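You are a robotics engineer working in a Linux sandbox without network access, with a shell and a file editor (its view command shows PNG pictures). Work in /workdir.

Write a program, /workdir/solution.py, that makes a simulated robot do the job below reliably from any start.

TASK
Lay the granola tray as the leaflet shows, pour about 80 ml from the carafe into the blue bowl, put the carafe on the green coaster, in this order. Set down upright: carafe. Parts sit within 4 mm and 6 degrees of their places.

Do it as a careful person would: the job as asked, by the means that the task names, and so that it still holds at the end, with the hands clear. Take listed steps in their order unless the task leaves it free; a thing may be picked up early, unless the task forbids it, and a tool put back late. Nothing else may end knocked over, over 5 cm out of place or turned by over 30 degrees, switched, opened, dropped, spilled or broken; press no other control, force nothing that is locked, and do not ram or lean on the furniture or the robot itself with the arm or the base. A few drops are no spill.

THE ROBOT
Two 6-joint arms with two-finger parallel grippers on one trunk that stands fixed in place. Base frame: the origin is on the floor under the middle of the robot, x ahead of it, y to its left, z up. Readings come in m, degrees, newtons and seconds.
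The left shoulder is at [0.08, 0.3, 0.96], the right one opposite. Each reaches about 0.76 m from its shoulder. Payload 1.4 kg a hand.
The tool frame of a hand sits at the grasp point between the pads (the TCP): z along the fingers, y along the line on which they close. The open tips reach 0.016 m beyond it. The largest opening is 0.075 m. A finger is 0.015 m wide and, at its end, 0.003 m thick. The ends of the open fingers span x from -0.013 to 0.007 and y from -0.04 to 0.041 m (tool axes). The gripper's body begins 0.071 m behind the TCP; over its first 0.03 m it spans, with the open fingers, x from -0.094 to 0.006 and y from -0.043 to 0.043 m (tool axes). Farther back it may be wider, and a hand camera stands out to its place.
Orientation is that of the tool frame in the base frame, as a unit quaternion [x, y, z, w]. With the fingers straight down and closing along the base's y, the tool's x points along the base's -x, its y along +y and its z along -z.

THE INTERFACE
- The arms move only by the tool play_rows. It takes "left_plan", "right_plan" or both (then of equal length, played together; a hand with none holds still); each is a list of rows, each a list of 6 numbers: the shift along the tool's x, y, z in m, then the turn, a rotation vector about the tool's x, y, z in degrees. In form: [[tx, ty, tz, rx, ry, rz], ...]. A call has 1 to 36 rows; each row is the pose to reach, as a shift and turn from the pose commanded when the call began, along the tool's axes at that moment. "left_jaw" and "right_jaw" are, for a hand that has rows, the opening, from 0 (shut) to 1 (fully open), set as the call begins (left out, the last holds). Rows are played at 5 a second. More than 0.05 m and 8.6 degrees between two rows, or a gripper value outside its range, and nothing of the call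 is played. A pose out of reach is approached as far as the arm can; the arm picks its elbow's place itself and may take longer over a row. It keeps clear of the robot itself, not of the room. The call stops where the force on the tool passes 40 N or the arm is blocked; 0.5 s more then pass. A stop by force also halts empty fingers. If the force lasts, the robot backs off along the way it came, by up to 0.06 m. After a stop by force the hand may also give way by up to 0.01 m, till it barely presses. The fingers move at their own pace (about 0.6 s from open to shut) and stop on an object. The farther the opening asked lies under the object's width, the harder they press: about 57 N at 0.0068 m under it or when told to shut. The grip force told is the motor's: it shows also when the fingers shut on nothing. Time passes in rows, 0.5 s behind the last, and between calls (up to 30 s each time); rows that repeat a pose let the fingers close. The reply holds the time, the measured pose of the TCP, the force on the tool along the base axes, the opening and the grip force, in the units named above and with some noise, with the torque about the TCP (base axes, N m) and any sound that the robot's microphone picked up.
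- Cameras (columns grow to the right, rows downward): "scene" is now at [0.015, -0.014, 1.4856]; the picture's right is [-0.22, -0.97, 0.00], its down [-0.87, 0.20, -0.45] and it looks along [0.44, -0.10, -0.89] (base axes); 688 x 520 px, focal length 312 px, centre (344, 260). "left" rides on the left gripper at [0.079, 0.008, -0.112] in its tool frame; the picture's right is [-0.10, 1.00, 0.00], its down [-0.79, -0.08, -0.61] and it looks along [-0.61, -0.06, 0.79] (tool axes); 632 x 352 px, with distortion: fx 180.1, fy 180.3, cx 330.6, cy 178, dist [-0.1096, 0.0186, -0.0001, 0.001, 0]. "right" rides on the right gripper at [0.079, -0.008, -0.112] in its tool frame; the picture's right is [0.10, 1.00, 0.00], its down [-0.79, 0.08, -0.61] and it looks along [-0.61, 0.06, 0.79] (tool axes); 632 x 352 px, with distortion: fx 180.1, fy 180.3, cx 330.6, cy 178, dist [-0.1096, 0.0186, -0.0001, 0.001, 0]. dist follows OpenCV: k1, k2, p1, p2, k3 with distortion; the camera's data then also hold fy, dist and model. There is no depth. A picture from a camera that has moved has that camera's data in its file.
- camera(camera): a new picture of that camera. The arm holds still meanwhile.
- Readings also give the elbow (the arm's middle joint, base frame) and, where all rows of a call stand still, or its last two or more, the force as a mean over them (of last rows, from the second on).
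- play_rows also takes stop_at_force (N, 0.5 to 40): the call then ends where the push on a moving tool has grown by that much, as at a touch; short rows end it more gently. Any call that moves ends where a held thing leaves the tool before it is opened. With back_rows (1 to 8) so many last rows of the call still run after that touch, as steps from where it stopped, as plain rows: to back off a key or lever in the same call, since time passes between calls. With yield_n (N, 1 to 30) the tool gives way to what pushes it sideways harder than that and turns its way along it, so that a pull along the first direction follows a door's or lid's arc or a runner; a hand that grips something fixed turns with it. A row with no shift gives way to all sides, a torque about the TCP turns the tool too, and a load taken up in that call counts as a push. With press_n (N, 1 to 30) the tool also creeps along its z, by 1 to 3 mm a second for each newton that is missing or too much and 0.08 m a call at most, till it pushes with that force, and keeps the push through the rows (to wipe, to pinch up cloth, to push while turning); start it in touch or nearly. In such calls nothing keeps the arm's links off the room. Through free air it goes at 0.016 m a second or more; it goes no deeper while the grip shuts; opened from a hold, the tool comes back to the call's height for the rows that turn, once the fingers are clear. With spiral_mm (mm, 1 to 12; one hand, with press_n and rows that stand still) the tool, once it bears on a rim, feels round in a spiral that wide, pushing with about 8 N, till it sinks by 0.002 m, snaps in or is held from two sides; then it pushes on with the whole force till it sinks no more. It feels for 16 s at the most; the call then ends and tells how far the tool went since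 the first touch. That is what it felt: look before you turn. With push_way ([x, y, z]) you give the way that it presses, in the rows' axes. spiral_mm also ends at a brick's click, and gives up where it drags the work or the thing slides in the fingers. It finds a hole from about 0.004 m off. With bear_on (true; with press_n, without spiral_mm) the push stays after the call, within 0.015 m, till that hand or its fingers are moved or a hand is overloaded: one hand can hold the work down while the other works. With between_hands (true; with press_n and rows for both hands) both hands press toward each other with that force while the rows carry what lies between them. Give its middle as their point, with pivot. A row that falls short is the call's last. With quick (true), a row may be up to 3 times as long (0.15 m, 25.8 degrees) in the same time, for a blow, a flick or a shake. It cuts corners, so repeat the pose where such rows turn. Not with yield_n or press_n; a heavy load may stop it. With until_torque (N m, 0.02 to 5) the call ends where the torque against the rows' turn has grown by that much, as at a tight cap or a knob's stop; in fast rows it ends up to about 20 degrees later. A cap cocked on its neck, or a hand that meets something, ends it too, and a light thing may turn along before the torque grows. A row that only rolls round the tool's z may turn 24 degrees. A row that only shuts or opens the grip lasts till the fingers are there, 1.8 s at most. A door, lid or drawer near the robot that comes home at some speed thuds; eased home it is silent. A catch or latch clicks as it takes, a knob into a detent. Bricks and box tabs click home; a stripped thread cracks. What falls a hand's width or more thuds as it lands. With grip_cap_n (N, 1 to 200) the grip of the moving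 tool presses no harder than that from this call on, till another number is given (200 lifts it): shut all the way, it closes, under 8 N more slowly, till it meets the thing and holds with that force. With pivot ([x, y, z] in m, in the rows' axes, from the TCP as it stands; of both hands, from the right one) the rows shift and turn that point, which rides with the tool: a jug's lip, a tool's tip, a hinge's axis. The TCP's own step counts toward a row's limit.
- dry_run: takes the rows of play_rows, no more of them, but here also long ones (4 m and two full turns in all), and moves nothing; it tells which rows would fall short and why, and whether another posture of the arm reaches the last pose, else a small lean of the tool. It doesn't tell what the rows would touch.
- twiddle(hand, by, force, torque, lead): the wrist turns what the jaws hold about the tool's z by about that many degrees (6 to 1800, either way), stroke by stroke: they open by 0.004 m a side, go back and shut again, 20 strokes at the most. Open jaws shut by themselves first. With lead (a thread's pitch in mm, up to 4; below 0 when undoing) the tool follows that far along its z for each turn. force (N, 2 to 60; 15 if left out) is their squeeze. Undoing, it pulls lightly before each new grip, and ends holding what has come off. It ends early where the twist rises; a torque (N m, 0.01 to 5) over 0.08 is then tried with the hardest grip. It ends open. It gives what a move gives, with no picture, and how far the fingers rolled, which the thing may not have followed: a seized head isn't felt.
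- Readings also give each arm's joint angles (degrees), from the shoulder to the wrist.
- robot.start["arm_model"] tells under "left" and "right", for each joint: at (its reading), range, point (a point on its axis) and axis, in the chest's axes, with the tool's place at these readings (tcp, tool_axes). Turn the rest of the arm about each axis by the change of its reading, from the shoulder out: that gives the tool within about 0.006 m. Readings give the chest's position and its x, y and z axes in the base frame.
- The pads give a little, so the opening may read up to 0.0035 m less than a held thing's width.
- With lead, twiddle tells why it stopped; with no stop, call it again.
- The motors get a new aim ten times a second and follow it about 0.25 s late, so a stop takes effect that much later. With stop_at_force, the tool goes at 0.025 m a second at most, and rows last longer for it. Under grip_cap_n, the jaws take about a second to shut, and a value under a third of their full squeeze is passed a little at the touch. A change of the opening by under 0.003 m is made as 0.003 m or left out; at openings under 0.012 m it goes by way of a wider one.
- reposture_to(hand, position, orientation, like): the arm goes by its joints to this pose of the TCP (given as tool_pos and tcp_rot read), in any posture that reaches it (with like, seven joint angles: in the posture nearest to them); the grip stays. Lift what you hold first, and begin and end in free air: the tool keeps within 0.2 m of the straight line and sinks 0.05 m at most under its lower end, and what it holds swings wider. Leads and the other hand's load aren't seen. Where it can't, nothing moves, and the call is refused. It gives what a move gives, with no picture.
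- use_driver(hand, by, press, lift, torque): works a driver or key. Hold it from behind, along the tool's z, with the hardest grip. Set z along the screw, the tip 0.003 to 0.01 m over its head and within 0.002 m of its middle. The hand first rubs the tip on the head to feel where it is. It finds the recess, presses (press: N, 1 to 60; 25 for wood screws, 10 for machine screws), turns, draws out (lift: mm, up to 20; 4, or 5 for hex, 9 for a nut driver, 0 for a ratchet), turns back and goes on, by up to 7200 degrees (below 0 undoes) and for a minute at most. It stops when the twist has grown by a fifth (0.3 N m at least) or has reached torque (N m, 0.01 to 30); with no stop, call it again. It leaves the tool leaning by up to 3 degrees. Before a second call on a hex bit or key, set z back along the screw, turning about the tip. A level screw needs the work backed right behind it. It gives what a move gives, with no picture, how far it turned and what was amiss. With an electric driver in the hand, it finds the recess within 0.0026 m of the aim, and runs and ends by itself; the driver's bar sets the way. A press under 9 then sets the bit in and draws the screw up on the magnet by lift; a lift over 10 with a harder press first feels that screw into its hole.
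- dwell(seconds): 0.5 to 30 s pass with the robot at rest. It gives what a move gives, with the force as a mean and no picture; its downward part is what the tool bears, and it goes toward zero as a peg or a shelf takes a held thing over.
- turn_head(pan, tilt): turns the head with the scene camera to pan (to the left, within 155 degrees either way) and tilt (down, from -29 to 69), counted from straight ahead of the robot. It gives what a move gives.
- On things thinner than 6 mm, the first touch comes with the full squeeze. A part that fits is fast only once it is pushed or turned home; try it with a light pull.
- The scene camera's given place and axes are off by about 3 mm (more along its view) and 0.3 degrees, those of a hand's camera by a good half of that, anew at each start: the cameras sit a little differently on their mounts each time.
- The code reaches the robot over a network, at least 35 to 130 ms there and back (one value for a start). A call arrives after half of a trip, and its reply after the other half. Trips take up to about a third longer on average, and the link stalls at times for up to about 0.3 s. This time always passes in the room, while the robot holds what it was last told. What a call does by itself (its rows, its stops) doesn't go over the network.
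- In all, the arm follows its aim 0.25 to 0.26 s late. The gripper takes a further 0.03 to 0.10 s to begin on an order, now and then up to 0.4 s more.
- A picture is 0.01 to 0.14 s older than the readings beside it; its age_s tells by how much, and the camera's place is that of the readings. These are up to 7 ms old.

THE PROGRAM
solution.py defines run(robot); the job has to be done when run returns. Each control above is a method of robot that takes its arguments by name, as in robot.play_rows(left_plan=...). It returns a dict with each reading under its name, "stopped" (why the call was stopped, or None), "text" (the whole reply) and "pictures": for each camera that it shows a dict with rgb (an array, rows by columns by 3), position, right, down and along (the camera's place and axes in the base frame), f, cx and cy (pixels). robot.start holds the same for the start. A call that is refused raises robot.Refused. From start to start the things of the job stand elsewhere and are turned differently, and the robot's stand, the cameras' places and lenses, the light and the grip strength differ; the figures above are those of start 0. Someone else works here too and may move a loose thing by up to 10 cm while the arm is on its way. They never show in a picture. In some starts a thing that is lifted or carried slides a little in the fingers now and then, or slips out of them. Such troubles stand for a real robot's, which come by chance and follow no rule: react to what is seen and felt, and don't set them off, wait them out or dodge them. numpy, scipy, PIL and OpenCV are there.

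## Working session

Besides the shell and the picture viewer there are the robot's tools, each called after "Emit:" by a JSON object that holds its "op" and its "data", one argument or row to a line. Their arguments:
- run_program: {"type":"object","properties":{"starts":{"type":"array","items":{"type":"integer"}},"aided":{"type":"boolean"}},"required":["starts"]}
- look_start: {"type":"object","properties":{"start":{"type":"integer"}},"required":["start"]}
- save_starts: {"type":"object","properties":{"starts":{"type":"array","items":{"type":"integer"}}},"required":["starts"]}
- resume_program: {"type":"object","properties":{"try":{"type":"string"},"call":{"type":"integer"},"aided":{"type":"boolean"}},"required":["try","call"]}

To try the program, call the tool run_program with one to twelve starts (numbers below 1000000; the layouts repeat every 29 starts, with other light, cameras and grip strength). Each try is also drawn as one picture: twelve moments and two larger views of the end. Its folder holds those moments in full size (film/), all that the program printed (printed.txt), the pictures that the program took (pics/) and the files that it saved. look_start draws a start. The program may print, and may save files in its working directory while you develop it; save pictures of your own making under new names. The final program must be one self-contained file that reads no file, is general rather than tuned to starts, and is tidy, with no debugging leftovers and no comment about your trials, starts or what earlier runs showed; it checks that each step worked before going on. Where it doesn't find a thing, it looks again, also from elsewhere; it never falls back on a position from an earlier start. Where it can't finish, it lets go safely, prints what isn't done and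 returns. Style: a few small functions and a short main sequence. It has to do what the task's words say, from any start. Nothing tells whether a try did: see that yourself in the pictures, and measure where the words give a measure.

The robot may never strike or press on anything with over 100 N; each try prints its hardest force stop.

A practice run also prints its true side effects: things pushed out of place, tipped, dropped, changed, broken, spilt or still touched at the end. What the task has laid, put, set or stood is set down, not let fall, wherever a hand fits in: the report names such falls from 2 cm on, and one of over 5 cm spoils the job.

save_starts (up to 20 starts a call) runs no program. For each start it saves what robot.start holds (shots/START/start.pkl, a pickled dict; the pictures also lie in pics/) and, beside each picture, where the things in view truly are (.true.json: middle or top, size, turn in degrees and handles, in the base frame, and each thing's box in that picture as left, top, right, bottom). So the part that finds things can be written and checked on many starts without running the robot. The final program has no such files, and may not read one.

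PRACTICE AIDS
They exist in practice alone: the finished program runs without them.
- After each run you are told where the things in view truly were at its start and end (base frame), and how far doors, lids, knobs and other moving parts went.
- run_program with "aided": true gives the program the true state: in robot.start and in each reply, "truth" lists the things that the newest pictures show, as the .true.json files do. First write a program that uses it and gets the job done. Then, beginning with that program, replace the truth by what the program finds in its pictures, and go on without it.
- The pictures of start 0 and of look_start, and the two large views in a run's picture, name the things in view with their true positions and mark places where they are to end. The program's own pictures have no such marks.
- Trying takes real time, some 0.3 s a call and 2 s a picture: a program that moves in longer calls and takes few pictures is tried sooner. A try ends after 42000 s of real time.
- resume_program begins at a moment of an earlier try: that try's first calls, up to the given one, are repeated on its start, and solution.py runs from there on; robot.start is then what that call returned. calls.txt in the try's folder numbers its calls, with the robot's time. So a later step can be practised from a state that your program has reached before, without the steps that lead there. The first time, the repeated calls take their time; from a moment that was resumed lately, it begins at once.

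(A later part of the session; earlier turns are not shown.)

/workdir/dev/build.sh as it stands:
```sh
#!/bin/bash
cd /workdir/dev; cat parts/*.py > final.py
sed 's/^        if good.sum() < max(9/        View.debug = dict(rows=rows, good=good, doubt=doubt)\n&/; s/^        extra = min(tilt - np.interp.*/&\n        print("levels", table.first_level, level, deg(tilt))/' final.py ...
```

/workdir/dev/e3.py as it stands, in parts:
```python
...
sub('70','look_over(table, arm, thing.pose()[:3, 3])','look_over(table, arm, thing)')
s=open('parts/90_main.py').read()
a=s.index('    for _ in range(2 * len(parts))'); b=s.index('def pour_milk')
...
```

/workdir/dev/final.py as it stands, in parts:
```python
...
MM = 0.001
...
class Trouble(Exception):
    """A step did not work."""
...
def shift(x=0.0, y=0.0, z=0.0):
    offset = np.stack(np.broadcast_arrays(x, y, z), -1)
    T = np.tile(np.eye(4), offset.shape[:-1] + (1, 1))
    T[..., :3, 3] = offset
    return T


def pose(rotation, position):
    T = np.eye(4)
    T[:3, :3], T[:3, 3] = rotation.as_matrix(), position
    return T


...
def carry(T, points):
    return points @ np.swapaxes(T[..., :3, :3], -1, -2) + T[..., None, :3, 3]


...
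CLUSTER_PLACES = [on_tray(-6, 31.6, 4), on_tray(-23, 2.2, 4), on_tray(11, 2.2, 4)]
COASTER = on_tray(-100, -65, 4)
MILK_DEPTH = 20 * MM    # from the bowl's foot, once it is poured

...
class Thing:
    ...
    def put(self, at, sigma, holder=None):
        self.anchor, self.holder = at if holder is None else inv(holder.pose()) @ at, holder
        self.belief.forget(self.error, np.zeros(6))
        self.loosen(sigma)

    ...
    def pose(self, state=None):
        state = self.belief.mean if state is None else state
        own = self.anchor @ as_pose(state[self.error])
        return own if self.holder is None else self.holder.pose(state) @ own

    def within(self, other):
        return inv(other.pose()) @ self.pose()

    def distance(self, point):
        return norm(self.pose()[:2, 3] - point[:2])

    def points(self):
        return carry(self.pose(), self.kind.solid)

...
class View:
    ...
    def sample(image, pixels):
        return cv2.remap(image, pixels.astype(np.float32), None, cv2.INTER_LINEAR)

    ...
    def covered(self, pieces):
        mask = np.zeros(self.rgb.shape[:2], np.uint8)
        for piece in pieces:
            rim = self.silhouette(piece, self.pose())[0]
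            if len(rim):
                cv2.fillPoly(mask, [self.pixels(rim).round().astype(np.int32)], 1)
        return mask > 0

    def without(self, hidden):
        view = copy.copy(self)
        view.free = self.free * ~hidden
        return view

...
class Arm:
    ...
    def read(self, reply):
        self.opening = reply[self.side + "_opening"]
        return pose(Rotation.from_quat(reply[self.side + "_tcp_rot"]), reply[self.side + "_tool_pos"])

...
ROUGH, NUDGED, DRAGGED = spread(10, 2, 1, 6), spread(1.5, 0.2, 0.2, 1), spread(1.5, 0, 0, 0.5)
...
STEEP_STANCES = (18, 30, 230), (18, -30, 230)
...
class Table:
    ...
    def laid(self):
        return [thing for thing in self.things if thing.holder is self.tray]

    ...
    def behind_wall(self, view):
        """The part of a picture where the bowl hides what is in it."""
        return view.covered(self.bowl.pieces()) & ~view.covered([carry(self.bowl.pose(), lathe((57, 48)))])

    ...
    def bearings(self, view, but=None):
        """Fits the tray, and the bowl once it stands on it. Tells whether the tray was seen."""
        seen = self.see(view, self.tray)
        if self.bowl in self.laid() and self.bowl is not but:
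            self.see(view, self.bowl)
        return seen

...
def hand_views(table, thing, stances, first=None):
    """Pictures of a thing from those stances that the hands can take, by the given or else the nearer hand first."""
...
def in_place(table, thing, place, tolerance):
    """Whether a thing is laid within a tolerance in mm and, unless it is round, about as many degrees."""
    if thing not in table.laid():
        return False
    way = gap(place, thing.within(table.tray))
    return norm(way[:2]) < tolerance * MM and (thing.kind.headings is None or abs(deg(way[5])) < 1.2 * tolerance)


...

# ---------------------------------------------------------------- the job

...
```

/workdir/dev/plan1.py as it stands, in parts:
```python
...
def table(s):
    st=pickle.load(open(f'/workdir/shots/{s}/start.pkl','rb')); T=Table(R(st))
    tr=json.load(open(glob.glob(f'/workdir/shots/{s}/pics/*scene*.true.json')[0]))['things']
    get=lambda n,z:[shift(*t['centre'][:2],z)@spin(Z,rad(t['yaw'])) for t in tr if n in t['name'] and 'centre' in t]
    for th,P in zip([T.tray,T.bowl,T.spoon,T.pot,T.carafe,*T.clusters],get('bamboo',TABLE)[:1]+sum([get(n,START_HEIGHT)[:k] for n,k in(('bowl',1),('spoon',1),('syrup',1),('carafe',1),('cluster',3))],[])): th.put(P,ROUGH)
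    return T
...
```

```bash
cd /workdir/dev; cat parts/60_table.py parts/70_handle.py
```

```text
# ---------------------------------------------------------------- the table

ROUGH, NUDGED, DRAGGED = spread(10, 2, 1, 6), spread(1.5, 0.2, 0.2, 1), spread(1.5, 0, 0, 0.5)
WIDE_STANCES = (36, 0, 360), (48, 35, 310), (40, -35, 320)
STEEP_STANCES = (18, 30, 230), (18, -30, 230)
CLOSE_STANCES = (18, 0, 220), (30, 60, 200), (30, -60, 200)


class Table:
    """The robot, and what it knows of the things before it."""

    def __init__(self, robot):
        self.robot, self.belief, self.arms = robot, Belief(), []
        self.arms += [Arm(robot, self.belief, side, self.arms) for side in ("left", "right")]
        self.head_error = self.belief.add(spread(3, 5, 0.3, 0.3))
        self.things = [Thing(self.belief, kind) for kind in (TRAY, LEAFLET, BOWL, SPOON, POT, CARAFE, *[CLUSTER] * 3)]
        self.tray, self.leaflet, self.bowl, self.spoon, self.pot, self.carafe, *self.clusters = self.things
        self.first_level, self.poured = None, 0

    def others(self, thing=None):
        return [other for other in self.things if other is not thing and other.anchor is not None]

    def laid(self):
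        return [thing for thing in self.things if thing.holder is self.tray]

    def obstacles(self, but=None, looking=False):
        """Points on the other things. The carafe and a hand that only looks also keep out of the bowl's mouth."""
        points = [np.zeros((0, 3))] + [other.points() for other in self.others(but)]
        if (looking or but is self.carafe) and self.bowl in self.others():
            points.append(carry(self.bowl.pose(), lathe((45, 47), (30, 47), (15, 47))))
        return np.vstack(points)

    def over_tray(self, points):
        return (np.abs(carry(inv(self.tray.pose()), points)[..., :2]) < (0.15, 0.115)).all(-1)

    def over_bowl(self, points):
        return norm((points - self.bowl.pose()[:3, 3])[..., :2], axis=-1) < 58 * MM

    def in_milk(self, thing):
        low = thing.pose()[Z, 3] < TABLE + FLOOR + MILK_DEPTH
        return self.poured and thing.kind is CLUSTER and low and self.over_bowl(thing.pose()[:3, 3])

    def behind_wall(self, view):
        """The part of a picture where the bowl hides what is in it."""
        return view.covered(self.bowl.pieces()) & ~view.covered([carry(self.bowl.pose(), lathe((57, 48)))])

    def see(self, view, thing):
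        """Fits a thing to a picture, as far as the things before it let it show."""
        if not thing.kind.outlines or self.in_milk(thing):
            return None
        eye = view.pose()[:3, 3]
        nearer = [other for other in self.others(thing) if other.kind.grips is not None and
                  (thing is self.tray or other.distance(eye) < thing.distance(eye))]
        hidden = view.covered([outline for other in nearer for outline in other.pieces()])
        if thing.kind is CLUSTER and self.over_bowl(thing.pose()[:3, 3]):
            fellows = [other.points() for other in self.others(thing) if other.kind is CLUSTER]
            hidden = self.behind_wall(view) | view.covered(fellows)
        elif thing.kind is CLUSTER and self.over_tray(thing.points()).any():
            return view.without(hidden).fit(thing, least=0.6) or view.speckled().without(hidden).fit(thing) or None
        return view.without(hidden).fit(thing)

    def spot(self, view, thing, doubt):
        """Fits a thing where it is believed to be, and failing that with more doubt."""
        seen = self.see(view, thing)
        if seen is False:
            thing.loosen(doubt)
            seen = self.see(view, thing)
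        return seen

    def bearings(self, view, but=None):
        """Fits the tray, and the bowl once it stands on it. Tells whether the tray was seen."""
        seen = self.see(view, self.tray)
        if self.bowl in self.laid() and self.bowl is not but:
            self.see(view, self.bowl)
        return seen

    def head_view(self, pan, tilt):
        for arm in self.arms:
            self.park(arm)
        self.robot.turn_head(pan=pan, tilt=tilt)
        picture = self.robot.camera(camera="scene")["pictures"]["scene"]
        return View(picture, self.belief, lambda state: camera_pose(picture) @ as_pose(state[self.head_error]),
                    self.head_error)

    def hand_view(self, arm, point, stance):
        self.travel(arm, viewpoint(arm, point, stance, self.obstacles(looking=True)))
        return arm.look()

    def travel(self, arm, tool):
        arm.glide(*route(arm, tool, gripper(arm.opening), self.obstacles()), pace=35 * MM)

    def park(self, arm):
        if norm(arm.joints - arm.parking) > rad(12):
            self.travel(arm, arm.pose(joints=arm.parking))

    def take_turn(self, arm):
        """Gets the other arm out of the way. An arm's first turn begins with some looks at the tray."""
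        for other in self.arms:
            if other is not arm:
                self.park(other)
        if not arm.calibrated:
            views = (self.hand_view(arm, self.tray.pose()[:3, 3], stance) for stance in WIDE_STANCES)
            arm.calibrated = sum(bool(self.see(view, self.tray)) for view in views) > 1
        if not arm.calibrated:
            raise Trouble(f"the {arm.side} hand does not see the tray")


def stayed(table, view, thing):
    """Whether the tray or a cluster in the bowl is where it was. The other things are sought anew."""
    if thing.anchor is None:
        return False
    snug = thing.kind is CLUSTER and table.over_bowl(thing.pose()[:3, 3])
    return (thing is table.tray or snug) and table.see(view, thing)


def seek(table, view, cast, thing, known):
    """Searches a picture for a thing, near its last place if it has one and apart from the known things."""
    kind, loose, new = thing.kind, thing.kind.grips is not None, thing.anchor is None
    spots = area(0.15, 0.95, -0.8, 0.7, START_HEIGHT if loose else TABLE)
    near = {"cluster": table.bowl, "pot": table.spoon, "carafe": table.pot}.get(kind.name) if new else thing
    away = norm(spots - near.pose()[:3, 3], axis=2) if near in table.others() else np.full(spots.shape[:2], 0.2)
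    favour = 0.1 * (away < 15 * MM) * (kind is CLUSTER) - (away > 0.3)
    if loose:
        x, y, _ = np.moveaxis(carry(inv(table.leaflet.pose()), spots), -1, 0)
        favour -= (x > -0.02) & (np.abs(y) < 0.3)
        favour -= sum(0.15 * (norm((spots - blank)[..., :2], axis=2) < 15 * MM) for blank in thing.blanks)
        spots[table.over_tray(spots), Z] = TABLE + FLOOR + 2 * MM
    small = [piece for other in known if other.kind in (SPOON, POT, CLUSTER) for piece in other.pieces()]
    hidden = cv2.dilate(view.covered(small).astype(np.uint8), np.ones((3, 3))) > 0
    on_wood = kind is CLUSTER and table.over_tray(spots) & ~table.over_bowl(spots)
    score, at = search(view.without(hidden), kind, cast, spots, favour - on_wood)
    if score < kind.least and kind is CLUSTER:
        close = on_wood & (norm(spots - view.pose()[:3, 3], axis=2) < 0.27)
        patches = view.speckled().without(hidden | view.covered(table.bowl.pieces()))
        score, at = search(patches, kind, cast, spots, np.where(close, favour + 0.12 * (thing.origin is not None), -1))
    if score < kind.least:
        return False
    untouched = new or thing.origin is None and thing.distance(at[:3, 3]) < 15 * MM
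    thing.put(at, spread(12, 0, 0, 4) if not loose else spread(10, 0.7, 0.3, 6) if untouched else ROUGH)
    table.see(view, thing)
    return True


def hand_views(table, thing, stances, first=None):
    """Pictures of a thing from those stances that the hands can take, by the given or else the nearer hand first."""
    point, arms = thing.pose()[:3, 3], sorted(table.arms, key=lambda arm: (arm is not first, thing.distance(arm.base)))
    for arm, stance in itertools.product(arms, stances):
        with suppress(Trouble):
            table.take_turn(arm)
            yield table.hand_view(arm, point, stance)


def lookouts(table, missing):
    """Pictures from the head, then from the hands: over what is still missing, over the tray and all about."""
    if missing[0].kind is CLUSTER and missing[0].origin is not None and missing[0].holder is None:
        yield from itertools.islice(hand_views(table, missing[0], CLOSE_STANCES), 3)
    for pan, tilt in ((0, 62), (-20, 54), (20, 54)):
        yield table.head_view(pan, tilt)
    for thing in (missing[0], table.tray):
        if thing in table.others():
            yield from hand_views(table, thing, CLOSE_STANCES)
    for arm in table.arms if table.tray in table.others() else ():
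        table.take_turn(arm)
        for share, turn in itertools.product((1.3, 0.4), (25, -25)):
            yield table.hand_view(arm, np.array([0.52, share * arm.base[Y], TABLE]), (30, turn, 340))


def survey(table, needed):
    """Finds the things that are not laid yet, and looks from elsewhere until it has those of the needed kind."""
    known, missing = table.laid(), [needed]
    for view in lookouts(table, missing):
        top = view.pixels(area(0.25, 0.75, -0.7, 0.55, TABLE))
        cast = np.median(view.sample(view.tone, top)[view.sample(view.free, top) > 0.99], 0)
        for thing in table.things:
            if thing not in known and (stayed(table, view, thing) or seek(table, view, cast, thing, known)):
                known.append(thing)
            if thing.anchor is None and thing.kind in (TRAY, LEAFLET, BOWL):
                break
        missing[:] = [thing for thing in table.things
                      if thing not in known and (thing.kind in (TRAY, needed.kind) or thing.anchor is None)]
        if not missing:
            return
    raise Trouble("not found: " + ", ".join(thing.kind.name for thing in missing))


# ---------------------------------------------------------------- handling

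def hand_with(arm, thing):
    return gripper(arm.opening) + [carry(thing.within(arm), thing.kind.solid)]


def holds(arm, thing):
    return arm.opening > 1.5 * MM and abs(arm.opening - thing.kind.width) < 9 * MM


def bear(arm, thing, less=0.0):
    """Makes up for the thing's weight from the next move on."""
    arm.load = (thing.kind.weight - less) * thing.within(arm) @ np.r_[thing.kind.solid.mean(0), 1]


def check_hold(table, arm, thing):
    """Looks how the thing lies in the fingers, and gives the picture."""
    view = arm.look()
    thing.loosen(spread(*thing.kind.play))
    if table.spot(view, thing, spread(5, 8, 10, 10)) is False or not holds(arm, thing):
        raise Trouble(f"the {thing.kind.name} is no longer seen in the fingers")
    return view


def approach(table, arm, thing, grip):
    """Brings the open fingers round a thing, in steps with a look before each."""
    kind = thing.kind
    table.take_turn(arm)
    arm.jaw(kind.opening + 10 * MM)
    table.travel(arm, hover(thing.pose() @ grip))
    for share, opening in ((0.5, kind.opening + 10 * MM), (0, kind.opening)):
        view = arm.look()
        table.bearings(view, but=thing)
        if table.spot(view, thing, ROUGH * share) is False and (share or kind is not CLUSTER):
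            raise Trouble(f"the {kind.name} is not where it was")
        arm.jaw(opening)
        arm.move(hover(thing.pose() @ grip, share))
        arm.settle(hover(thing.pose() @ grip, share), spread(1.5, 2, 2.5, 2.5))
    table.see(arm.look(), thing)
    arm.settle(thing.pose() @ grip, spread(1.5, 1.2, 2.5, 2.5))


def pick(table, arm, thing, grip):
    kind = thing.kind
    thing.blanks.append(thing.pose()[:3, 3])
    approach(table, arm, thing, shift(z=-2 * MM * thing.fumbled) @ grip)
    thing.origin = thing.pose()
    arm.jaw(0, grip_cap_n=kind.squeeze)
    if not holds(arm, thing):
        raise Trouble(f"the fingers missed the {kind.name}")
    thing.blanks.clear()
    thing.loosen(spread(*kind.play) * (1.3, 1.3, 0.2, 1, 1, 1.3))
    table.see(arm.look(), thing)
    thing.put(thing.pose(), spread(*kind.play), arm)
    bear(arm, thing)
    thing.fumbled = True
    arm.move(shift(z=25 * MM) @ arm.pose(), pace=12 * MM)
    check_hold(table, arm, thing)
    thing.fumbled = False


def bring(table, arm, thing, at):
    held, pieces = thing.within(arm), hand_with(arm, thing)
    tool = at @ inv(held)
    tool[Z, 3] += lift_over(tool[None], pieces, table.obstacles(thing), 8 * MM)[0]
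    arm.glide(*route(arm, tool, pieces, table.obstacles(thing), held), pace=18 * MM)


def withdraw(arm):
    for pace in (12 * MM, 20 * MM):
        with suppress(Trouble):
            arm.move(hover(arm.pose(), 0.5), pace=pace)


def release(arm, thing, height, support):
    thing.put(levelled(thing.pose(), height), spread(2, 0.4, 0.5, 3), support)
    arm.let_loose(arm.opening + thing.kind.parting)
    withdraw(arm)


def look_over(table, arm, middle, looks=2, radius=0.1):
    """Looks down on what is laid round a thing. What should show there and does not counts as not laid."""
    table.tray.loosen(DRAGGED)
    verdicts = {thing: [] for thing in table.laid() if not table.in_milk(thing)}
    for thing in verdicts:
        thing.loosen(NUDGED)
    for view in itertools.islice(hand_views(table, middle, STEEP_STANCES, arm), looks):
        if not table.spot(view, table.tray, 4 * DRAGGED):
            raise Trouble("the tray is not where it was")
        for thing, seen in verdicts.items():
            if thing is table.bowl or thing.distance(middle.pose()[:3, 3]) < radius:
                seen.append(table.spot(view, thing, 3 * NUDGED))
    for thing, seen in verdicts.items():
        if False in seen and True not in seen:
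            print(f"the {thing.kind.name} is not where it was set down")
            thing.put(thing.pose(), ROUGH)


def set_down(table, arm, thing, place):
    """Sets the held thing on a place in the tray's frame, and looks where it has come to stand."""
    target = lambda height: shift(z=height) @ table.tray.pose() @ place
    bring(table, arm, thing, target(30 * MM))
    if not table.bearings(check_hold(table, arm, thing)):
        raise Trouble("the tray is not where it was")
    for height in (26 * MM, 9 * MM, 2 * MM):
        arm.move(target(height) @ inv(thing.within(arm)), pace=10 * MM)
        view = arm.look()
        table.bearings(view)
        thing.loosen(0.3 * spread(*thing.kind.play))
        table.see(view, thing)
        tolerance = spread(1, min(height / MM, 3), 2, 1.2 if thing.kind is SPOON else 6)
        arm.settle(target(height), tolerance, thing.within(arm))
    release(arm, thing, target(0)[Z, 3], table.tray)
    look_over(table, arm, thing)


def shift_to(table, thing, place):
    """One leg of a thing's way to its place."""
    kind, goal = thing.kind, table.tray.pose() @ place
    cost, arm, grip, target = first_leg(table.arms, kind, [thing.pose(), goal], table.obstacles(thing))
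    if cost > 4.5:
        rests = [table.tray.pose() @ rest for rest in kind.rests]
        cost, arm, grip, target = first_leg(table.arms, kind, [thing.pose(), *rests, goal], table.obstacles(thing))
    if cost == np.inf:
        raise Trouble(f"the {kind.name} is out of reach")
    place = inv(table.tray.pose()) @ target
    pick(table, arm, thing, grip)
    set_down(table, arm, thing, place)


def let_go(table, thing):
    """After a trouble: puts back what a hand still holds, and lifts the open hands."""
    for arm in table.arms:
        if thing.holder is arm:
            if holds(arm, thing):
                bring(table, arm, thing, shift(z=20 * MM) @ thing.origin)
                with suppress(Trouble):
                    arm.move(thing.origin @ inv(thing.within(arm)), pace=8 * MM)
            thing.put(levelled(thing.pose(), START_HEIGHT), ROUGH)
        if arm.load.any() or arm.opening < thing.kind.opening - 3 * MM:
            arm.let_loose(thing.kind.opening)
        if arm.pose()[Z, 3] < TABLE + 0.12:
            withdraw(arm)
    if thing in table.others():
        thing.put(thing.pose(), ROUGH)


def persist(table, thing, step, done):
    """Repeats a step with a thing until it is done, each time after a look at the table."""
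    for _ in range(9):
        if done():
            return
        try:
            if thing.holder in table.arms:
                let_go(table, thing)
            survey(table, thing)
            step()
        except Trouble as trouble:
            print(f"{trouble}; looking again")
            with suppress(Trouble):
                let_go(table, thing)
    raise Trouble(f"it did not work with the {thing.kind.name}")


def in_place(table, thing, place, tolerance):
    """Whether a thing is laid within a tolerance in mm and, unless it is round, about as many degrees."""
    if thing not in table.laid():
        return False
    way = gap(place, thing.within(table.tray))
    return norm(way[:2]) < tolerance * MM and (thing.kind.headings is None or abs(deg(way[5])) < 1.2 * tolerance)


def lay(table, thing, place, tolerance):
    persist(table, thing, lambda: shift_to(table, thing, place), lambda: in_place(table, thing, place, tolerance))
```

```bash
cd /workdir/dev; cat parts/80_pour.py; cat tq2.py; tail -40 wash.txt
```

```text
# ---------------------------------------------------------------- pouring

PORTION, NEAR_ENOUGH, ML_PER_METRE = 80, 7, 1780
# The level of the milk that stays in the carafe, against the tilt that it has had.
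LEVELS, TILTS = MM * np.array([10, 14.5, 21.5, 31, 42.5, 54, 64, 71, 79]), rad([96, 92, 88, 84, 79.3, 75, 71, 67, 61])
HEIGHTS = MM * np.arange(10, 96, 0.5)


def milk_line(view, carafe):
    """For each height in the carafe, how much of an edge runs level round its near side and its far side."""
    at = carafe.pose()
    eye, up = (inv(at) @ view.pose())[:3, 3], at[Z, :3]
    arcs = np.arctan2(eye[Y], eye[X]) + rad(np.linspace((-55, 130), (55, 230), 30).T.ravel())
    radius = np.interp(HEIGHTS, MM * np.array([75, 95]), MM * np.array([24, 18]))[:, None]
    x, y = radius * np.cos(arcs), radius * np.sin(arcs)
    surfaces = np.stack([x, y, HEIGHTS[:, None] - (up[X] * x + up[Y] * y) / up[Z]], -1)
    below, above = (view.sample(view.tone, view.pixels(carry(at @ shift(z=z), surfaces))) for z in (-MM, MM))
    step = uniform_filter1d((above - below).reshape(-1, 2, 30, 3), 11, axis=2) * (1, 2, 2)
    near, far = np.tanh(norm(step, axis=3) / 0.12).mean(2).T
    return near, np.where(HEIGHTS < eye @ up / up[Z] - 8 * MM, far, near)


def milk_level(lines, expected, doubt):
    """The height where the pictures show the surface, rather near the expected one. Below it the near side is plain."""
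    near, far = gaussian_filter1d(np.mean(lines, 0), 1, axis=1)
    clutter = np.r_[np.zeros(8), np.cumsum(np.maximum(near - 0.3, 0))[:-8]] / 20
    return HEIGHTS[np.argmax(near + far - clutter - 0.6 * np.tanh(0.5 * ((HEIGHTS - expected) / doubt)**2))]


def tip(table, arm, plan, tilt, speed):
    """Tilts the carafe about its lip, as low over the bowl as it can go; the speed is in degrees a second."""
    carafe, start = table.carafe, slant(table.carafe.pose())
    tilts = np.linspace(start, tilt, int(5 * abs(deg(tilt - start)) / speed) + 2)
    tools = tipped(table.bowl.pose(), *plan, tilts) @ inv(carafe.within(arm))
    lift = lift_over(tools, hand_with(arm, carafe), table.obstacles(carafe), 10 * MM)
    arm.follow(arm.joints_for(shift(z=maximum_filter1d(lift, 3)) @ tools))


def look_while_tipped(table, arm, plan, tilt):
    tip(table, arm, plan, rad(tilt), 22)
    view = check_hold(table, arm, table.carafe)
    table.bearings(view)
    return view


def gauge(table, arm, plan, tilts):
    """Looks at the milk from some tilts short of pouring."""
    return [milk_line(look_while_tipped(table, arm, plan, tilt), table.carafe) for tilt in tilts]


def pour(table, arm):
    """Tilts the carafe as far as leaves the right level in it, reads the level, and tops up if need be."""
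    carafe, extra = table.carafe, 0
    _, *plan = pour_plan(arm, inv(carafe.within(arm)), table.bowl.pose(), table.obstacles(carafe))
    lines = [milk_line(arm.look(), carafe)]
    bring(table, arm, carafe, tipped(table.bowl.pose(), *plan, 0))
    expected = (table.first_level or 75 * MM) - table.poured / ML_PER_METRE
    level = milk_level(lines + gauge(table, arm, plan, [2]), expected, 30 * MM)
    table.first_level = table.first_level or level
    goal = table.first_level - PORTION / ML_PER_METRE
    for short, doubt in [(13 * MM, 10 * MM)] + [(0, 7 * MM)] * 4:
        table.poured = (table.first_level - level) * ML_PER_METRE
        if table.poured > PORTION - NEAR_ENOUGH:
            return
        tilt = min(np.interp(goal + short, LEVELS, TILTS) + extra, rad(96))
        look_while_tipped(table, arm, plan, 45)
        tip(table, arm, plan, tilt, 8)
        table.robot.dwell(seconds=3)
        bear(arm, carafe, less=0.01 * PORTION)
        table.see(arm.look(), table.tray)
        level = milk_level(gauge(table, arm, plan, [10, 0]), goal + short, doubt)
        extra = min(tilt - np.interp(level, LEVELS, TILTS), extra + rad(1.8))
    table.poured = (table.first_level - level) * ML_PER_METRE


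def serve(table):
    """Takes the carafe with a grip that suits the bowl and the coaster too, pours, and sets it down."""
    carafe, obstacles, options = table.carafe, table.obstacles(table.carafe), []
    for arm in table.arms:
        takes, sides = grip_costs(arm, CARAFE, carafe.pose(), obstacles, True)
        leaves, ends = grip_costs(arm, CARAFE, table.tray.pose() @ COASTER, obstacles, False)
        pours = [pour_plan(arm, grip, table.bowl.pose(), obstacles)[0] for grip in CARAFE.grips]
        options += zip(takes + pours + leaves, itertools.repeat(arm), CARAFE.grips, sides, ends)
    cost, arm, grip, side, end = min(options, key=lambda option: option[0])
    if carafe.holder is None and (cost > 12 or carafe.origin is not None):
        return shift_to(table, carafe, CARAFE.rests[0])
    carafe.put(carafe.pose() @ side, ROUGH)
    pick(table, arm, carafe, grip)
    pour(table, arm)
    set_down(table, arm, carafe, COASTER @ end)


from an import *
D=pickle.load(open('tq.pkl','rb')); u,w=np.meshgrid(np.arange(-45,46),np.arange(-45,46)); G=np.dstack([u,w]); R=np.hypot(u,w); ims=[]
for k,h in enumerate((18,20,22,24)):
  M=[(n,tru,[(median_filter(v[k][1],(23,23,1)),*v[k]) for v in vs]) for n,tru,vs in D]
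  for wt,sc,sg in (((1,3,3),.15,6),((1,3,3),.3,6),((.3,3,3),.2,6),((1,3,3),.2,4.5)):
    E=[];Sc=[];rest=[]
    for name,tru,vs in M:
        odd=sum(f*np.tanh(norm((t-m)*wt,axis=2)/sc) for m,_,t,f in vs); cnt=sum(f*1. for m,_,t,f in vs)
        S=gaussian_filter(odd,sg)/(gaussian_filter(cnt,sg)+.3); S=S*(R<29); tops=[]
        for _ in range(3):
            i=np.unravel_index(S.argmax(),S.shape); E.append(norm(tru-G[i],axis=1).min()); Sc.append(S[i]); tops.append(G[i]); S=S*(norm(G-G[i],axis=2)>22)
        rest.append(S.max())
        if (h,sc,sg)==(20,.15,6):
            row=[cv2.resize((255*(r[...,::-1]/255)**.7*(.4+.6*f[...,None])).clip(0,255).astype(np.uint8),None,fx=2,fy=2) for m,r,t,f in vs][:4]
            for im in row:
                for t in tops: cv2.circle(im,tuple(((t+45)*2).astype(int).tolist()),2,(0,0,255),-1)
                for t in tru: cv2.circle(im,tuple(((t+45)*2).astype(int).tolist()),2,(0,255,0),-1)
            im=np.hstack(row+[row[0]*0]*(4-len(row))); cv2.putText(im,name,(2,12),0,.45,(0,0,255),1); ims.append(im)
    print(h,wt,sc,sg,np.percentile(E,(50,90,100)),'least %.2f rest %.2f'%(min(Sc),max(rest)))
cv2.imwrite('a.png',U.mont(ims,2,1))
import sys; sys.path.insert(0,'/workdir/dev')
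import importlib.util
spec=importlib.util.spec_from_file_location('mytrace','/workdir/dev/spy.py'); tr=importlib.util.module_from_spec(spec); spec.loader.exec_module(tr)
from sol import *
S=tr.sol
import harness as H
def run(robot): tr.go(robot,main)
def main(robot):
    t=S.Table(robot); S.survey(t,t.bowl); rng=np.random.default_rng(int(1e6*robot.start['left_tool_pos'][0]+1e5*t.tray.pose()[0,3]))
    places=list(S.cluster_places(t.arms,t.tray.pose())); k=rng.integers(3); rel=(inv(BOWL_PLACE)@places[k])[:2,3]
    a=np.arctan2(rel[1],rel[0])+rng.choice([-1,1])*rad(rng.uniform(18,36)); places[k]=BOWL_PLACE@shift(.023*np.cos(a),.023*np.sin(a),.004)
    for th,p in [(t.bowl,BOWL_PLACE),*zip(t.clusters,places)]: S.lay(t,th,p,3.5)
    S.pour_milk(t); S.leave_carafe(t); S.mark(); f=S.find_tops
    def spy(t):
        f(t); c=np.array(H.clusters(robot))[:,:2]; tt=[x for l in robot.log for x in l[2].get('truth') or [] if 'bamboo' in x['name']][-1]; T=H.true_pose(tt,0)
        tru=carry(inv(T),np.c_[c*MM,[0,0,0]])[:,:2]/MM; est=np.array([q.within(t.tray)[:2,3]/MM for q in t.clusters]); P=np.array([p[:2,3]/MM for p in CLUSTER_PLACES])
        print('true off',norm(tru[:,None]-P,axis=2).min(1).round(1),'measure error',norm(tru[:,None]-est,axis=2).min(1).round(1))
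    S.find_tops=spy; S.keep_granola(t); S.stand_back(t)
```

```bash
cd /workdir/dev; python - <<'E'
p='parts/90_main.py'; s=open(p).read()
head=s.index('# ---------------------------------------------------------------- the job')
new='''# ---------------------------------------------------------------- the granola in the milk

def relief(view, spots):
    """For a grid of spots, how much each stands out from its surroundings (0 to 1), and whether it shows."""
    pixels = view.pixels(spots)
    tone, shown = view.sample(view.tone, pixels), view.sample(view.free, pixels) > 0.99
    odd = norm((tone - median_filter(tone, (23, 23, 1))) * (0.3, 3, 3), axis=2)
    return shown * np.tanh(odd / 0.2), shown


def find_tops(table):
    """Where clusters lie in the bowl, as told by their tops, which stand out of the milk."""
    across = MM * np.arange(-45, 46)
    grid = np.dstack(np.broadcast_arrays(across, across[:, None], MILK_DEPTH))
    sums, tops = np.zeros((2, *grid.shape[:2])), []
    for view in itertools.islice(hand_views(table, table.bowl, STEEP_STANCES), 4):
        if table.bearings(view):
            hidden = table.behind_wall(view) | view.covered([table.carafe.points()])
            sums += relief(view.without(hidden), carry(table.bowl.pose(), grid))
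    odd, shown = gaussian_filter(sums, (0, 6, 6))
    scores = odd / (shown + 0.3) * (norm(grid[..., :2], axis=2) < 29 * MM)
    for _ in table.clusters:
        if scores.max() < 0.45:
            raise Trouble("a cluster is not seen in the milk")
        top = grid.reshape(-1, 3)[scores.argmax()]
        tops.append(table.bowl.pose() @ shift(*top[:2], 4 * MM))
        scores *= norm(grid - top, axis=2) > 22 * MM
    return tops


def paired(table, poses, support=np.eye(4)):
    """Each cluster with one of the poses on a support, such that they lie nearest on the whole."""
    pairings = [list(zip(table.clusters, order)) for order in itertools.permutations(poses)]
    return min(pairings, key=lambda pairs: norm([cluster.distance((support @ at)[:3, 3]) for cluster, at in pairs]))


def washed_off(table):
    """The clusters that lie off their places, each with its place; the one whose place is freest comes first."""
    def room(stray, place):
        return min(other.distance((table.tray.pose() @ place)[:3, 3]) for other in table.clusters if other is not stray)

    for cluster, top in paired(table, find_tops(table)):
        if cluster not in table.laid() or cluster.distance(top[:3, 3]) > 5 * MM:
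            cluster.put(top, NUDGED, table.tray)
    strays = [pair for pair in paired(table, CLUSTER_PLACES, table.tray.pose()) if not in_place(table, *pair, 4)]
    return sorted(strays, key=lambda pair: -room(*pair))


'''
open(p,'w').write(new+s[head:])
p='parts/20_things.py'; s=open(p).read(); s=s.replace('MILK_DEPTH = 20 * MM','MILK_DEPTH = 21 * MM'); open(p,'w').write(s)
p='wash.txt'; s=open(p).read()
s=s.replace("f(t); c=np.array","tops=f(t); c=np.array").replace("est=np.array([q.within(t.tray)[:2,3]/MM for q in t.clusters])","est=np.array([(inv(t.tray.pose())@q)[:2,3]/MM for q in tops])").replace("'measure error',norm(tru[:,None]-est,axis=2).min(1).round(1))","'measure error',norm(tru[:,None]-est,axis=2).min(1).round(1)); return tops")
open(p,'w').write(s)
E
./build.sh; awk 'length>120{print FILENAME": "FNR}' final.py; python -m pyflakes final.py 2>&1 | head; python -c "import ast;ast.parse(open('final.py').read())"; grep -n -B3 -A3 "granola in the milk" final.py; cat spy.py | head -50; cp wash.txt ../solution.py
```

```text
python3.13: No module named pyflakes
1328-    set_down(table, arm, carafe, COASTER @ end)
1329-
1330-
1331:# ---------------------------------------------------------------- the granola in the milk
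1332-
1333-def relief(view, spots):
1334-    """For a grid of spots, how much each stands out from its surroundings (0 to 1), and whether it shows."""
"""logging round the program: every call, every fit with the truth beside it"""
import sys,pickle,traceback; sys.path.insert(0,'/workdir/dev')
import numpy as np, sol
from rec import Rec,dump
def snapshot(T,v,th):
    who=T.arms+T.things
    return dict(mean=T.belief.mean.copy(),cov=T.belief.cov.astype(np.float32),arms=[(a.joints.copy(),a.opening) for a in T.arms],
        things=[(t.anchor,None if t.holder is None else who.index(t.holder)) for t in T.things],i=T.things.index(th))
def freeze(T):
    who=T.arms+T.things
    return dict(mean=T.belief.mean.copy(),cov=T.belief.cov.copy(),arms=[{k:v for k,v in a.__dict__.items() if k not in('robot','belief','pair')} for a in T.arms],
        things=[(t.anchor,None if t.holder is None else who.index(t.holder)) for t in T.things],extra={k:v for k,v in T.__dict__.items() if isinstance(v,(float,int,np.ndarray))})
def thaw(R,run,call):
    """the table as it was at a checkpoint of an earlier run"""
    import glob; d=sorted(glob.glob(f'/workdir/runs/{run}*'))[-1]; start,marks=pickle.load(open(d+'/marks.pkl','rb')); n=marks[call]
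    now=R.start; R.start=start; R.log[0]=('start',None,start); T=sol.Table(R); who=T.arms+T.things; T.belief.mean,T.belief.cov=n['mean'],n['cov']
    for a,s in zip(T.arms,n['arms']): a.__dict__.update(s)
    for t,(a,h) in zip(T.things,n['things']): t.anchor,t.holder=a,None if h is None else who[h]
    T.__dict__.update(n.get('extra',{})); R.offset=call; return T
def wrap(robot):
    R=Rec(robot); R.fits=[]; R.events=[]; R.marks={}; R.offset=0
    fit=sol.View.fit
    def spy(v,th,*a,**k):
        sol.View.debug=None; before=th.pose(); T=R.table; snap=snapshot(T,v,th); ok=fit(v,th,*a,**k)
        R.fits.append(dict(snap=snap,call=max(i for i,x in enumerate(R.log) if x[0]=='camera'),name=th.kind.name,ok=ok,before=before,pose=th.pose(),cam=v.pose(),debug=sol.View.debug,
            held=isinstance(th.holder,sol.Arm),tray=T.tray.pose() if T else None,sd=np.sqrt(np.diag(th.belief.cov)[th.error]),tools=[a.pose() for a in T.arms] if T else None))
        return ok
    sol.View.fit=spy
    init=sol.Table.__init__
    def made(s,*a,**k): init(s,*a,**k); R.table=s
    sol.Table.__init__=made
    def log(name):
        f=getattr(sol,name)
        def g(*a,**k):
            import copy; R.marks[R.offset+len(R.log)-1]=copy.deepcopy(freeze(R.table))
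            R.events.append((len(R.log)-1,name,[x.kind.name if isinstance(x,sol.Thing) else x.side if isinstance(x,sol.Arm) else x for x in a if not isinstance(x,sol.Table)]))
            try: return f(*a,**k)
            except sol.Trouble as e: R.events.append((len(R.log)-1,'TROUBLE '+name,str(e))); raise
        setattr(sol,name,g)
    settle=sol.Arm.settle
    def settled(a,target,tol,point=np.eye(4)):
        n=len(R.log); g0=sol.gap(a.pose()@point,target); settle(a,target,tol,point)
        R.events.append((len(R.log)-1,'settle',dict(n=len(R.log)-n,g0=g0,g1=sol.gap(a.pose()@point,target),tol=tol,side=a.side)))
    sol.Arm.settle=settled
    sol.mark=lambda:print('mark',R.offset+len(R.log)-1)
    for n in ('mark','survey','pick','set_down','release','lay','pour','serve','look_over','let_go'): log(n)
    return R
def go(robot,main):
    R=wrap(robot)
    try: main(R)
```

Emit:
{"op": "run_program", "data": {
  "starts": [3,11,18,26],
  "aided": true
}}

```text
start 3: the program ran to its end; ended at 588 s after 319 calls; force stops 0; side effects: spilled 40 ml or g; something was spilt; picture: runs/054_start3/film.png
truly, at the start (base frame, m): blue bowl middle [0.545, 0.39, 0.768], turned -88.0 degrees; breakfast spoon middle [0.573, -0.227, 0.754], turned 177.0 degrees; syrup pot middle [0.638, -0.345, 0.766], turned 87.0 degrees; large granola cluster middle [0.407, 0.499, 0.755], turned -88.0 degrees; large granola cluster middle [0.389, 0.429, 0.755], turned -38.0 degrees; large granola cluster middle [0.412, 0.36, 0.755], turned 12.0 degrees; bamboo granola tray middle [0.517, 0.118, 0.75], turned -97.0 degrees; carafe middle [0.492, -0.353, 0.8], turned 87.0 degrees; green coaster top [0.465, 0.225, 0.752], turned 83.0 degrees; breakfast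 parts tray middle [0.484, 0.433, 0.745], turned -88.0 degrees; breakfast fittings tray middle [0.57, -0.302, 0.745], turned 87.0 degrees; breakfast leaflet middle [0.779, 0.095, 0.873], turned -92.0 degrees
truly, at the end (base frame, m): blue bowl middle [0.529, 0.122, 0.772], turned -123.0 degrees; breakfast spoon middle [0.573, -0.227, 0.754], turned 177.0 degrees; syrup pot middle [0.638, -0.345, 0.766], turned 87.0 degrees; large granola cluster middle [0.52, 0.143, 0.763], turned 134.0 degrees; large granola cluster middle [0.518, 0.105, 0.763], turned 127.0 degrees; large granola cluster middle [0.552, 0.117, 0.763], turned -64.0 degrees; bamboo granola tray middle [0.518, 0.118, 0.75], turned -97.0 degrees; carafe middle [0.537, 0.218, 0.777], turned 76.0 degrees; green coaster top [0.466, 0.226, 0.752], turned 83.0 degrees
levels 0.079 0.045 77.59638495359061
levels 0.079 0.034 81.98212017586712
80 ml poured
mark 267
true off [13.2  3.   2.8] measure error [0.5 0.7 0.5]
a cluster lies off its place in the milk; setting it back
the carafe is not where it was set down
true off [3.9 2.  3.6] measure error [2.3 1.1 1.2]

start 11: the program ran to its end; ended at 701 s after 425 calls; force stops 0; side effects: none; picture: runs/054_start11/film.png
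truly, at the start (base frame, m): blue bowl middle [0.55, 0.213, 0.768], turned -88.0 degrees; breakfast spoon middle [0.597, -0.369, 0.754], turned 177.0 degrees; syrup pot middle [0.661, -0.487, 0.766], turned 87.0 degrees; large granola cluster middle [0.412, 0.324, 0.755], turned -88.0 degrees; large granola cluster middle [0.394, 0.254, 0.755], turned -38.0 degrees; large granola cluster middle [0.416, 0.185, 0.755], turned 12.0 degrees; bamboo granola tray middle [0.531, -0.102, 0.75], turned -87.0 degrees; carafe middle [0.516, -0.495, 0.8], turned 87.0 degrees; green coaster top [0.461, -0.006, 0.752], turned 93.0 degrees; breakfast parts tray middle [0.489, 0.257, 0.745], turned -88.0 degrees; breakfast fittings tray middle [0.593, -0.444, 0.745], turned 87.0 degrees
truly, at the end (base frame, m): blue bowl middle [0.544, -0.095, 0.772], turned -76.0 degrees; breakfast spoon middle [0.597, -0.369, 0.754], turned 177.0 degrees; syrup pot middle [0.661, -0.487, 0.766], turned 87.0 degrees; large granola cluster middle [0.56, -0.093, 0.764], turned 126.0 degrees; large granola cluster middle [0.536, -0.111, 0.763], turned 35.0 degrees; large granola cluster middle [0.531, -0.076, 0.764], turned 27.0 degrees; bamboo granola tray middle [0.532, -0.101, 0.75], turned -87.0 degrees; carafe middle [0.461, -0.005, 0.808], turned -140.0 degrees
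levels 0.07 0.037 81.1161700048852
levels 0.07 0.025 86.07100506517882
80 ml poured
mark 367
true off [ 3.3 10.5  2. ] measure error [1.1 0.7 1. ]
a cluster lies off its place in the milk; setting it back
true off [3.3 1.5 2.8] measure error [2.2 2.2 1.3]

start 18: the program ran to its end; ended at 618 s after 342 calls; force stops 0; side effects: none; picture: runs/054_start18/film.png
truly, at the start (base frame, m): blue bowl middle [0.447, 0.301, 0.768], turned -93.0 degrees; breakfast spoon middle [0.548, -0.352, 0.754], turned 90.0 degrees; syrup pot middle [0.433, -0.423, 0.766], turned 0.0 degrees; large granola cluster middle [0.319, 0.423, 0.755], turned -93.0 degrees; large granola cluster middle [0.295, 0.355, 0.755], turned -43.0 degrees; large granola cluster middle [0.311, 0.284, 0.755], turned 7.0 degrees; bamboo granola tray middle [0.373, -0.019, 0.75], turned 90.0 degrees; carafe middle [0.417, -0.278, 0.8], turned 0.0 degrees; green coaster top [0.437, -0.119, 0.752], turned -90.0 degrees; breakfast parts tray middle [0.39, 0.35, 0.745], turned -93.0 degrees; breakfast fittings tray middle [0.473, -0.352, 0.745], turned 0.0 degrees; breakfast leaflet middle [0.676, 0.083, 0.873], turned -91.0 degrees
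truly, at the end (base frame, m): blue bowl middle [0.361, -0.028, 0.772], turned -131.0 degrees; breakfast spoon middle [0.548, -0.352, 0.754], turned 90.0 degrees; syrup pot middle [0.433, -0.423, 0.766], turned 0.0 degrees; large granola cluster middle [0.34, -0.026, 0.763], turned 172.0 degrees; large granola cluster middle [0.371, -0.043, 0.764], turned 174.0 degrees; large granola cluster middle [0.371, -0.007, 0.763], turned -169.0 degrees; bamboo granola tray middle [0.373, -0.019, 0.75], turned 90.0 degrees; carafe middle [0.438, -0.119, 0.808], turned 10.0 degrees; green coaster top [0.437, -0.119, 0.752], turned -90.0 degrees; breakfast parts tray middle [0.39, 0.35, 0.745], turned -93.0 degrees; breakfast fittings tray middle [0.473, -0.352, 0.745], turned 0.0 degrees
the fingers missed the cluster; looking again
levels 0.067 0.031 82.34225696140695
levels 0.067 0.021500000000000002 86.10807600339393
81 ml poured
mark 281
true off [2.4 8.4 1.3] measure error [3.1 2.1 1.7]
a cluster lies off its place in the milk; setting it back
true off [1.7 1.  1. ] measure error [2.6 1.6 1.1]

start 26: the program ran to its end; ended at 567 s after 314 calls; force stops 0; side effects: none; picture: runs/054_start26/film.png
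truly, at the start (base frame, m): blue bowl middle [0.509, 0.345, 0.768], turned -81.0 degrees; breakfast spoon middle [0.496, -0.361, 0.754], turned 81.0 degrees; syrup pot middle [0.371, -0.412, 0.766], turned -9.0 degrees; large granola cluster middle [0.359, 0.438, 0.755], turned -81.0 degrees; large granola cluster middle [0.35, 0.366, 0.755], turned -31.0 degrees; large granola cluster middle [0.38, 0.301, 0.755], turned 19.0 degrees; bamboo granola tray middle [0.433, 0.027, 0.75], turned -73.0 degrees; carafe middle [0.379, -0.267, 0.8], turned -9.0 degrees; green coaster top [0.342, 0.104, 0.752], turned 107.0 degrees; breakfast fittings tray middle [0.422, -0.349, 0.745], turned -9.0 degrees; breakfast parts tray middle [0.443, 0.381, 0.745], turned -81.0 degrees; breakfast leaflet middle [0.733, -0.011, 0.873], turned -83.0 degrees
truly, at the end (base frame, m): blue bowl middle [0.443, 0.036, 0.772], turned -115.0 degrees; breakfast spoon middle [0.496, -0.361, 0.754], turned 81.0 degrees; syrup pot middle [0.371, -0.412, 0.766], turned -9.0 degrees; large granola cluster middle [0.428, 0.05, 0.763], turned 149.0 degrees; large granola cluster middle [0.438, 0.019, 0.763], turned 157.0 degrees; large granola cluster middle [0.462, 0.045, 0.763], turned 102.0 degrees; bamboo granola tray middle [0.433, 0.027, 0.75], turned -73.0 degrees; carafe middle [0.343, 0.104, 0.808], turned -32.0 degrees; green coaster top [0.342, 0.104, 0.752], turned 107.0 degrees; breakfast fittings tray middle [0.422, -0.349, 0.745], turned -9.0 degrees; breakfast parts tray middle [0.444, 0.381, 0.745], turned -81.0 degrees
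the fingers missed the cluster; looking again
levels 0.0725 0.0375 80.09443087445042
levels 0.0725 0.0275 84.20098218188365
80 ml poured
mark 244
true off [8.2 1.9 3.1] measure error [1.2 1.5 1. ]
a cluster lies off its place in the milk; setting it back
true off [0.5 1.9 3.1] measure error [1.9 0.4 2.1]
```

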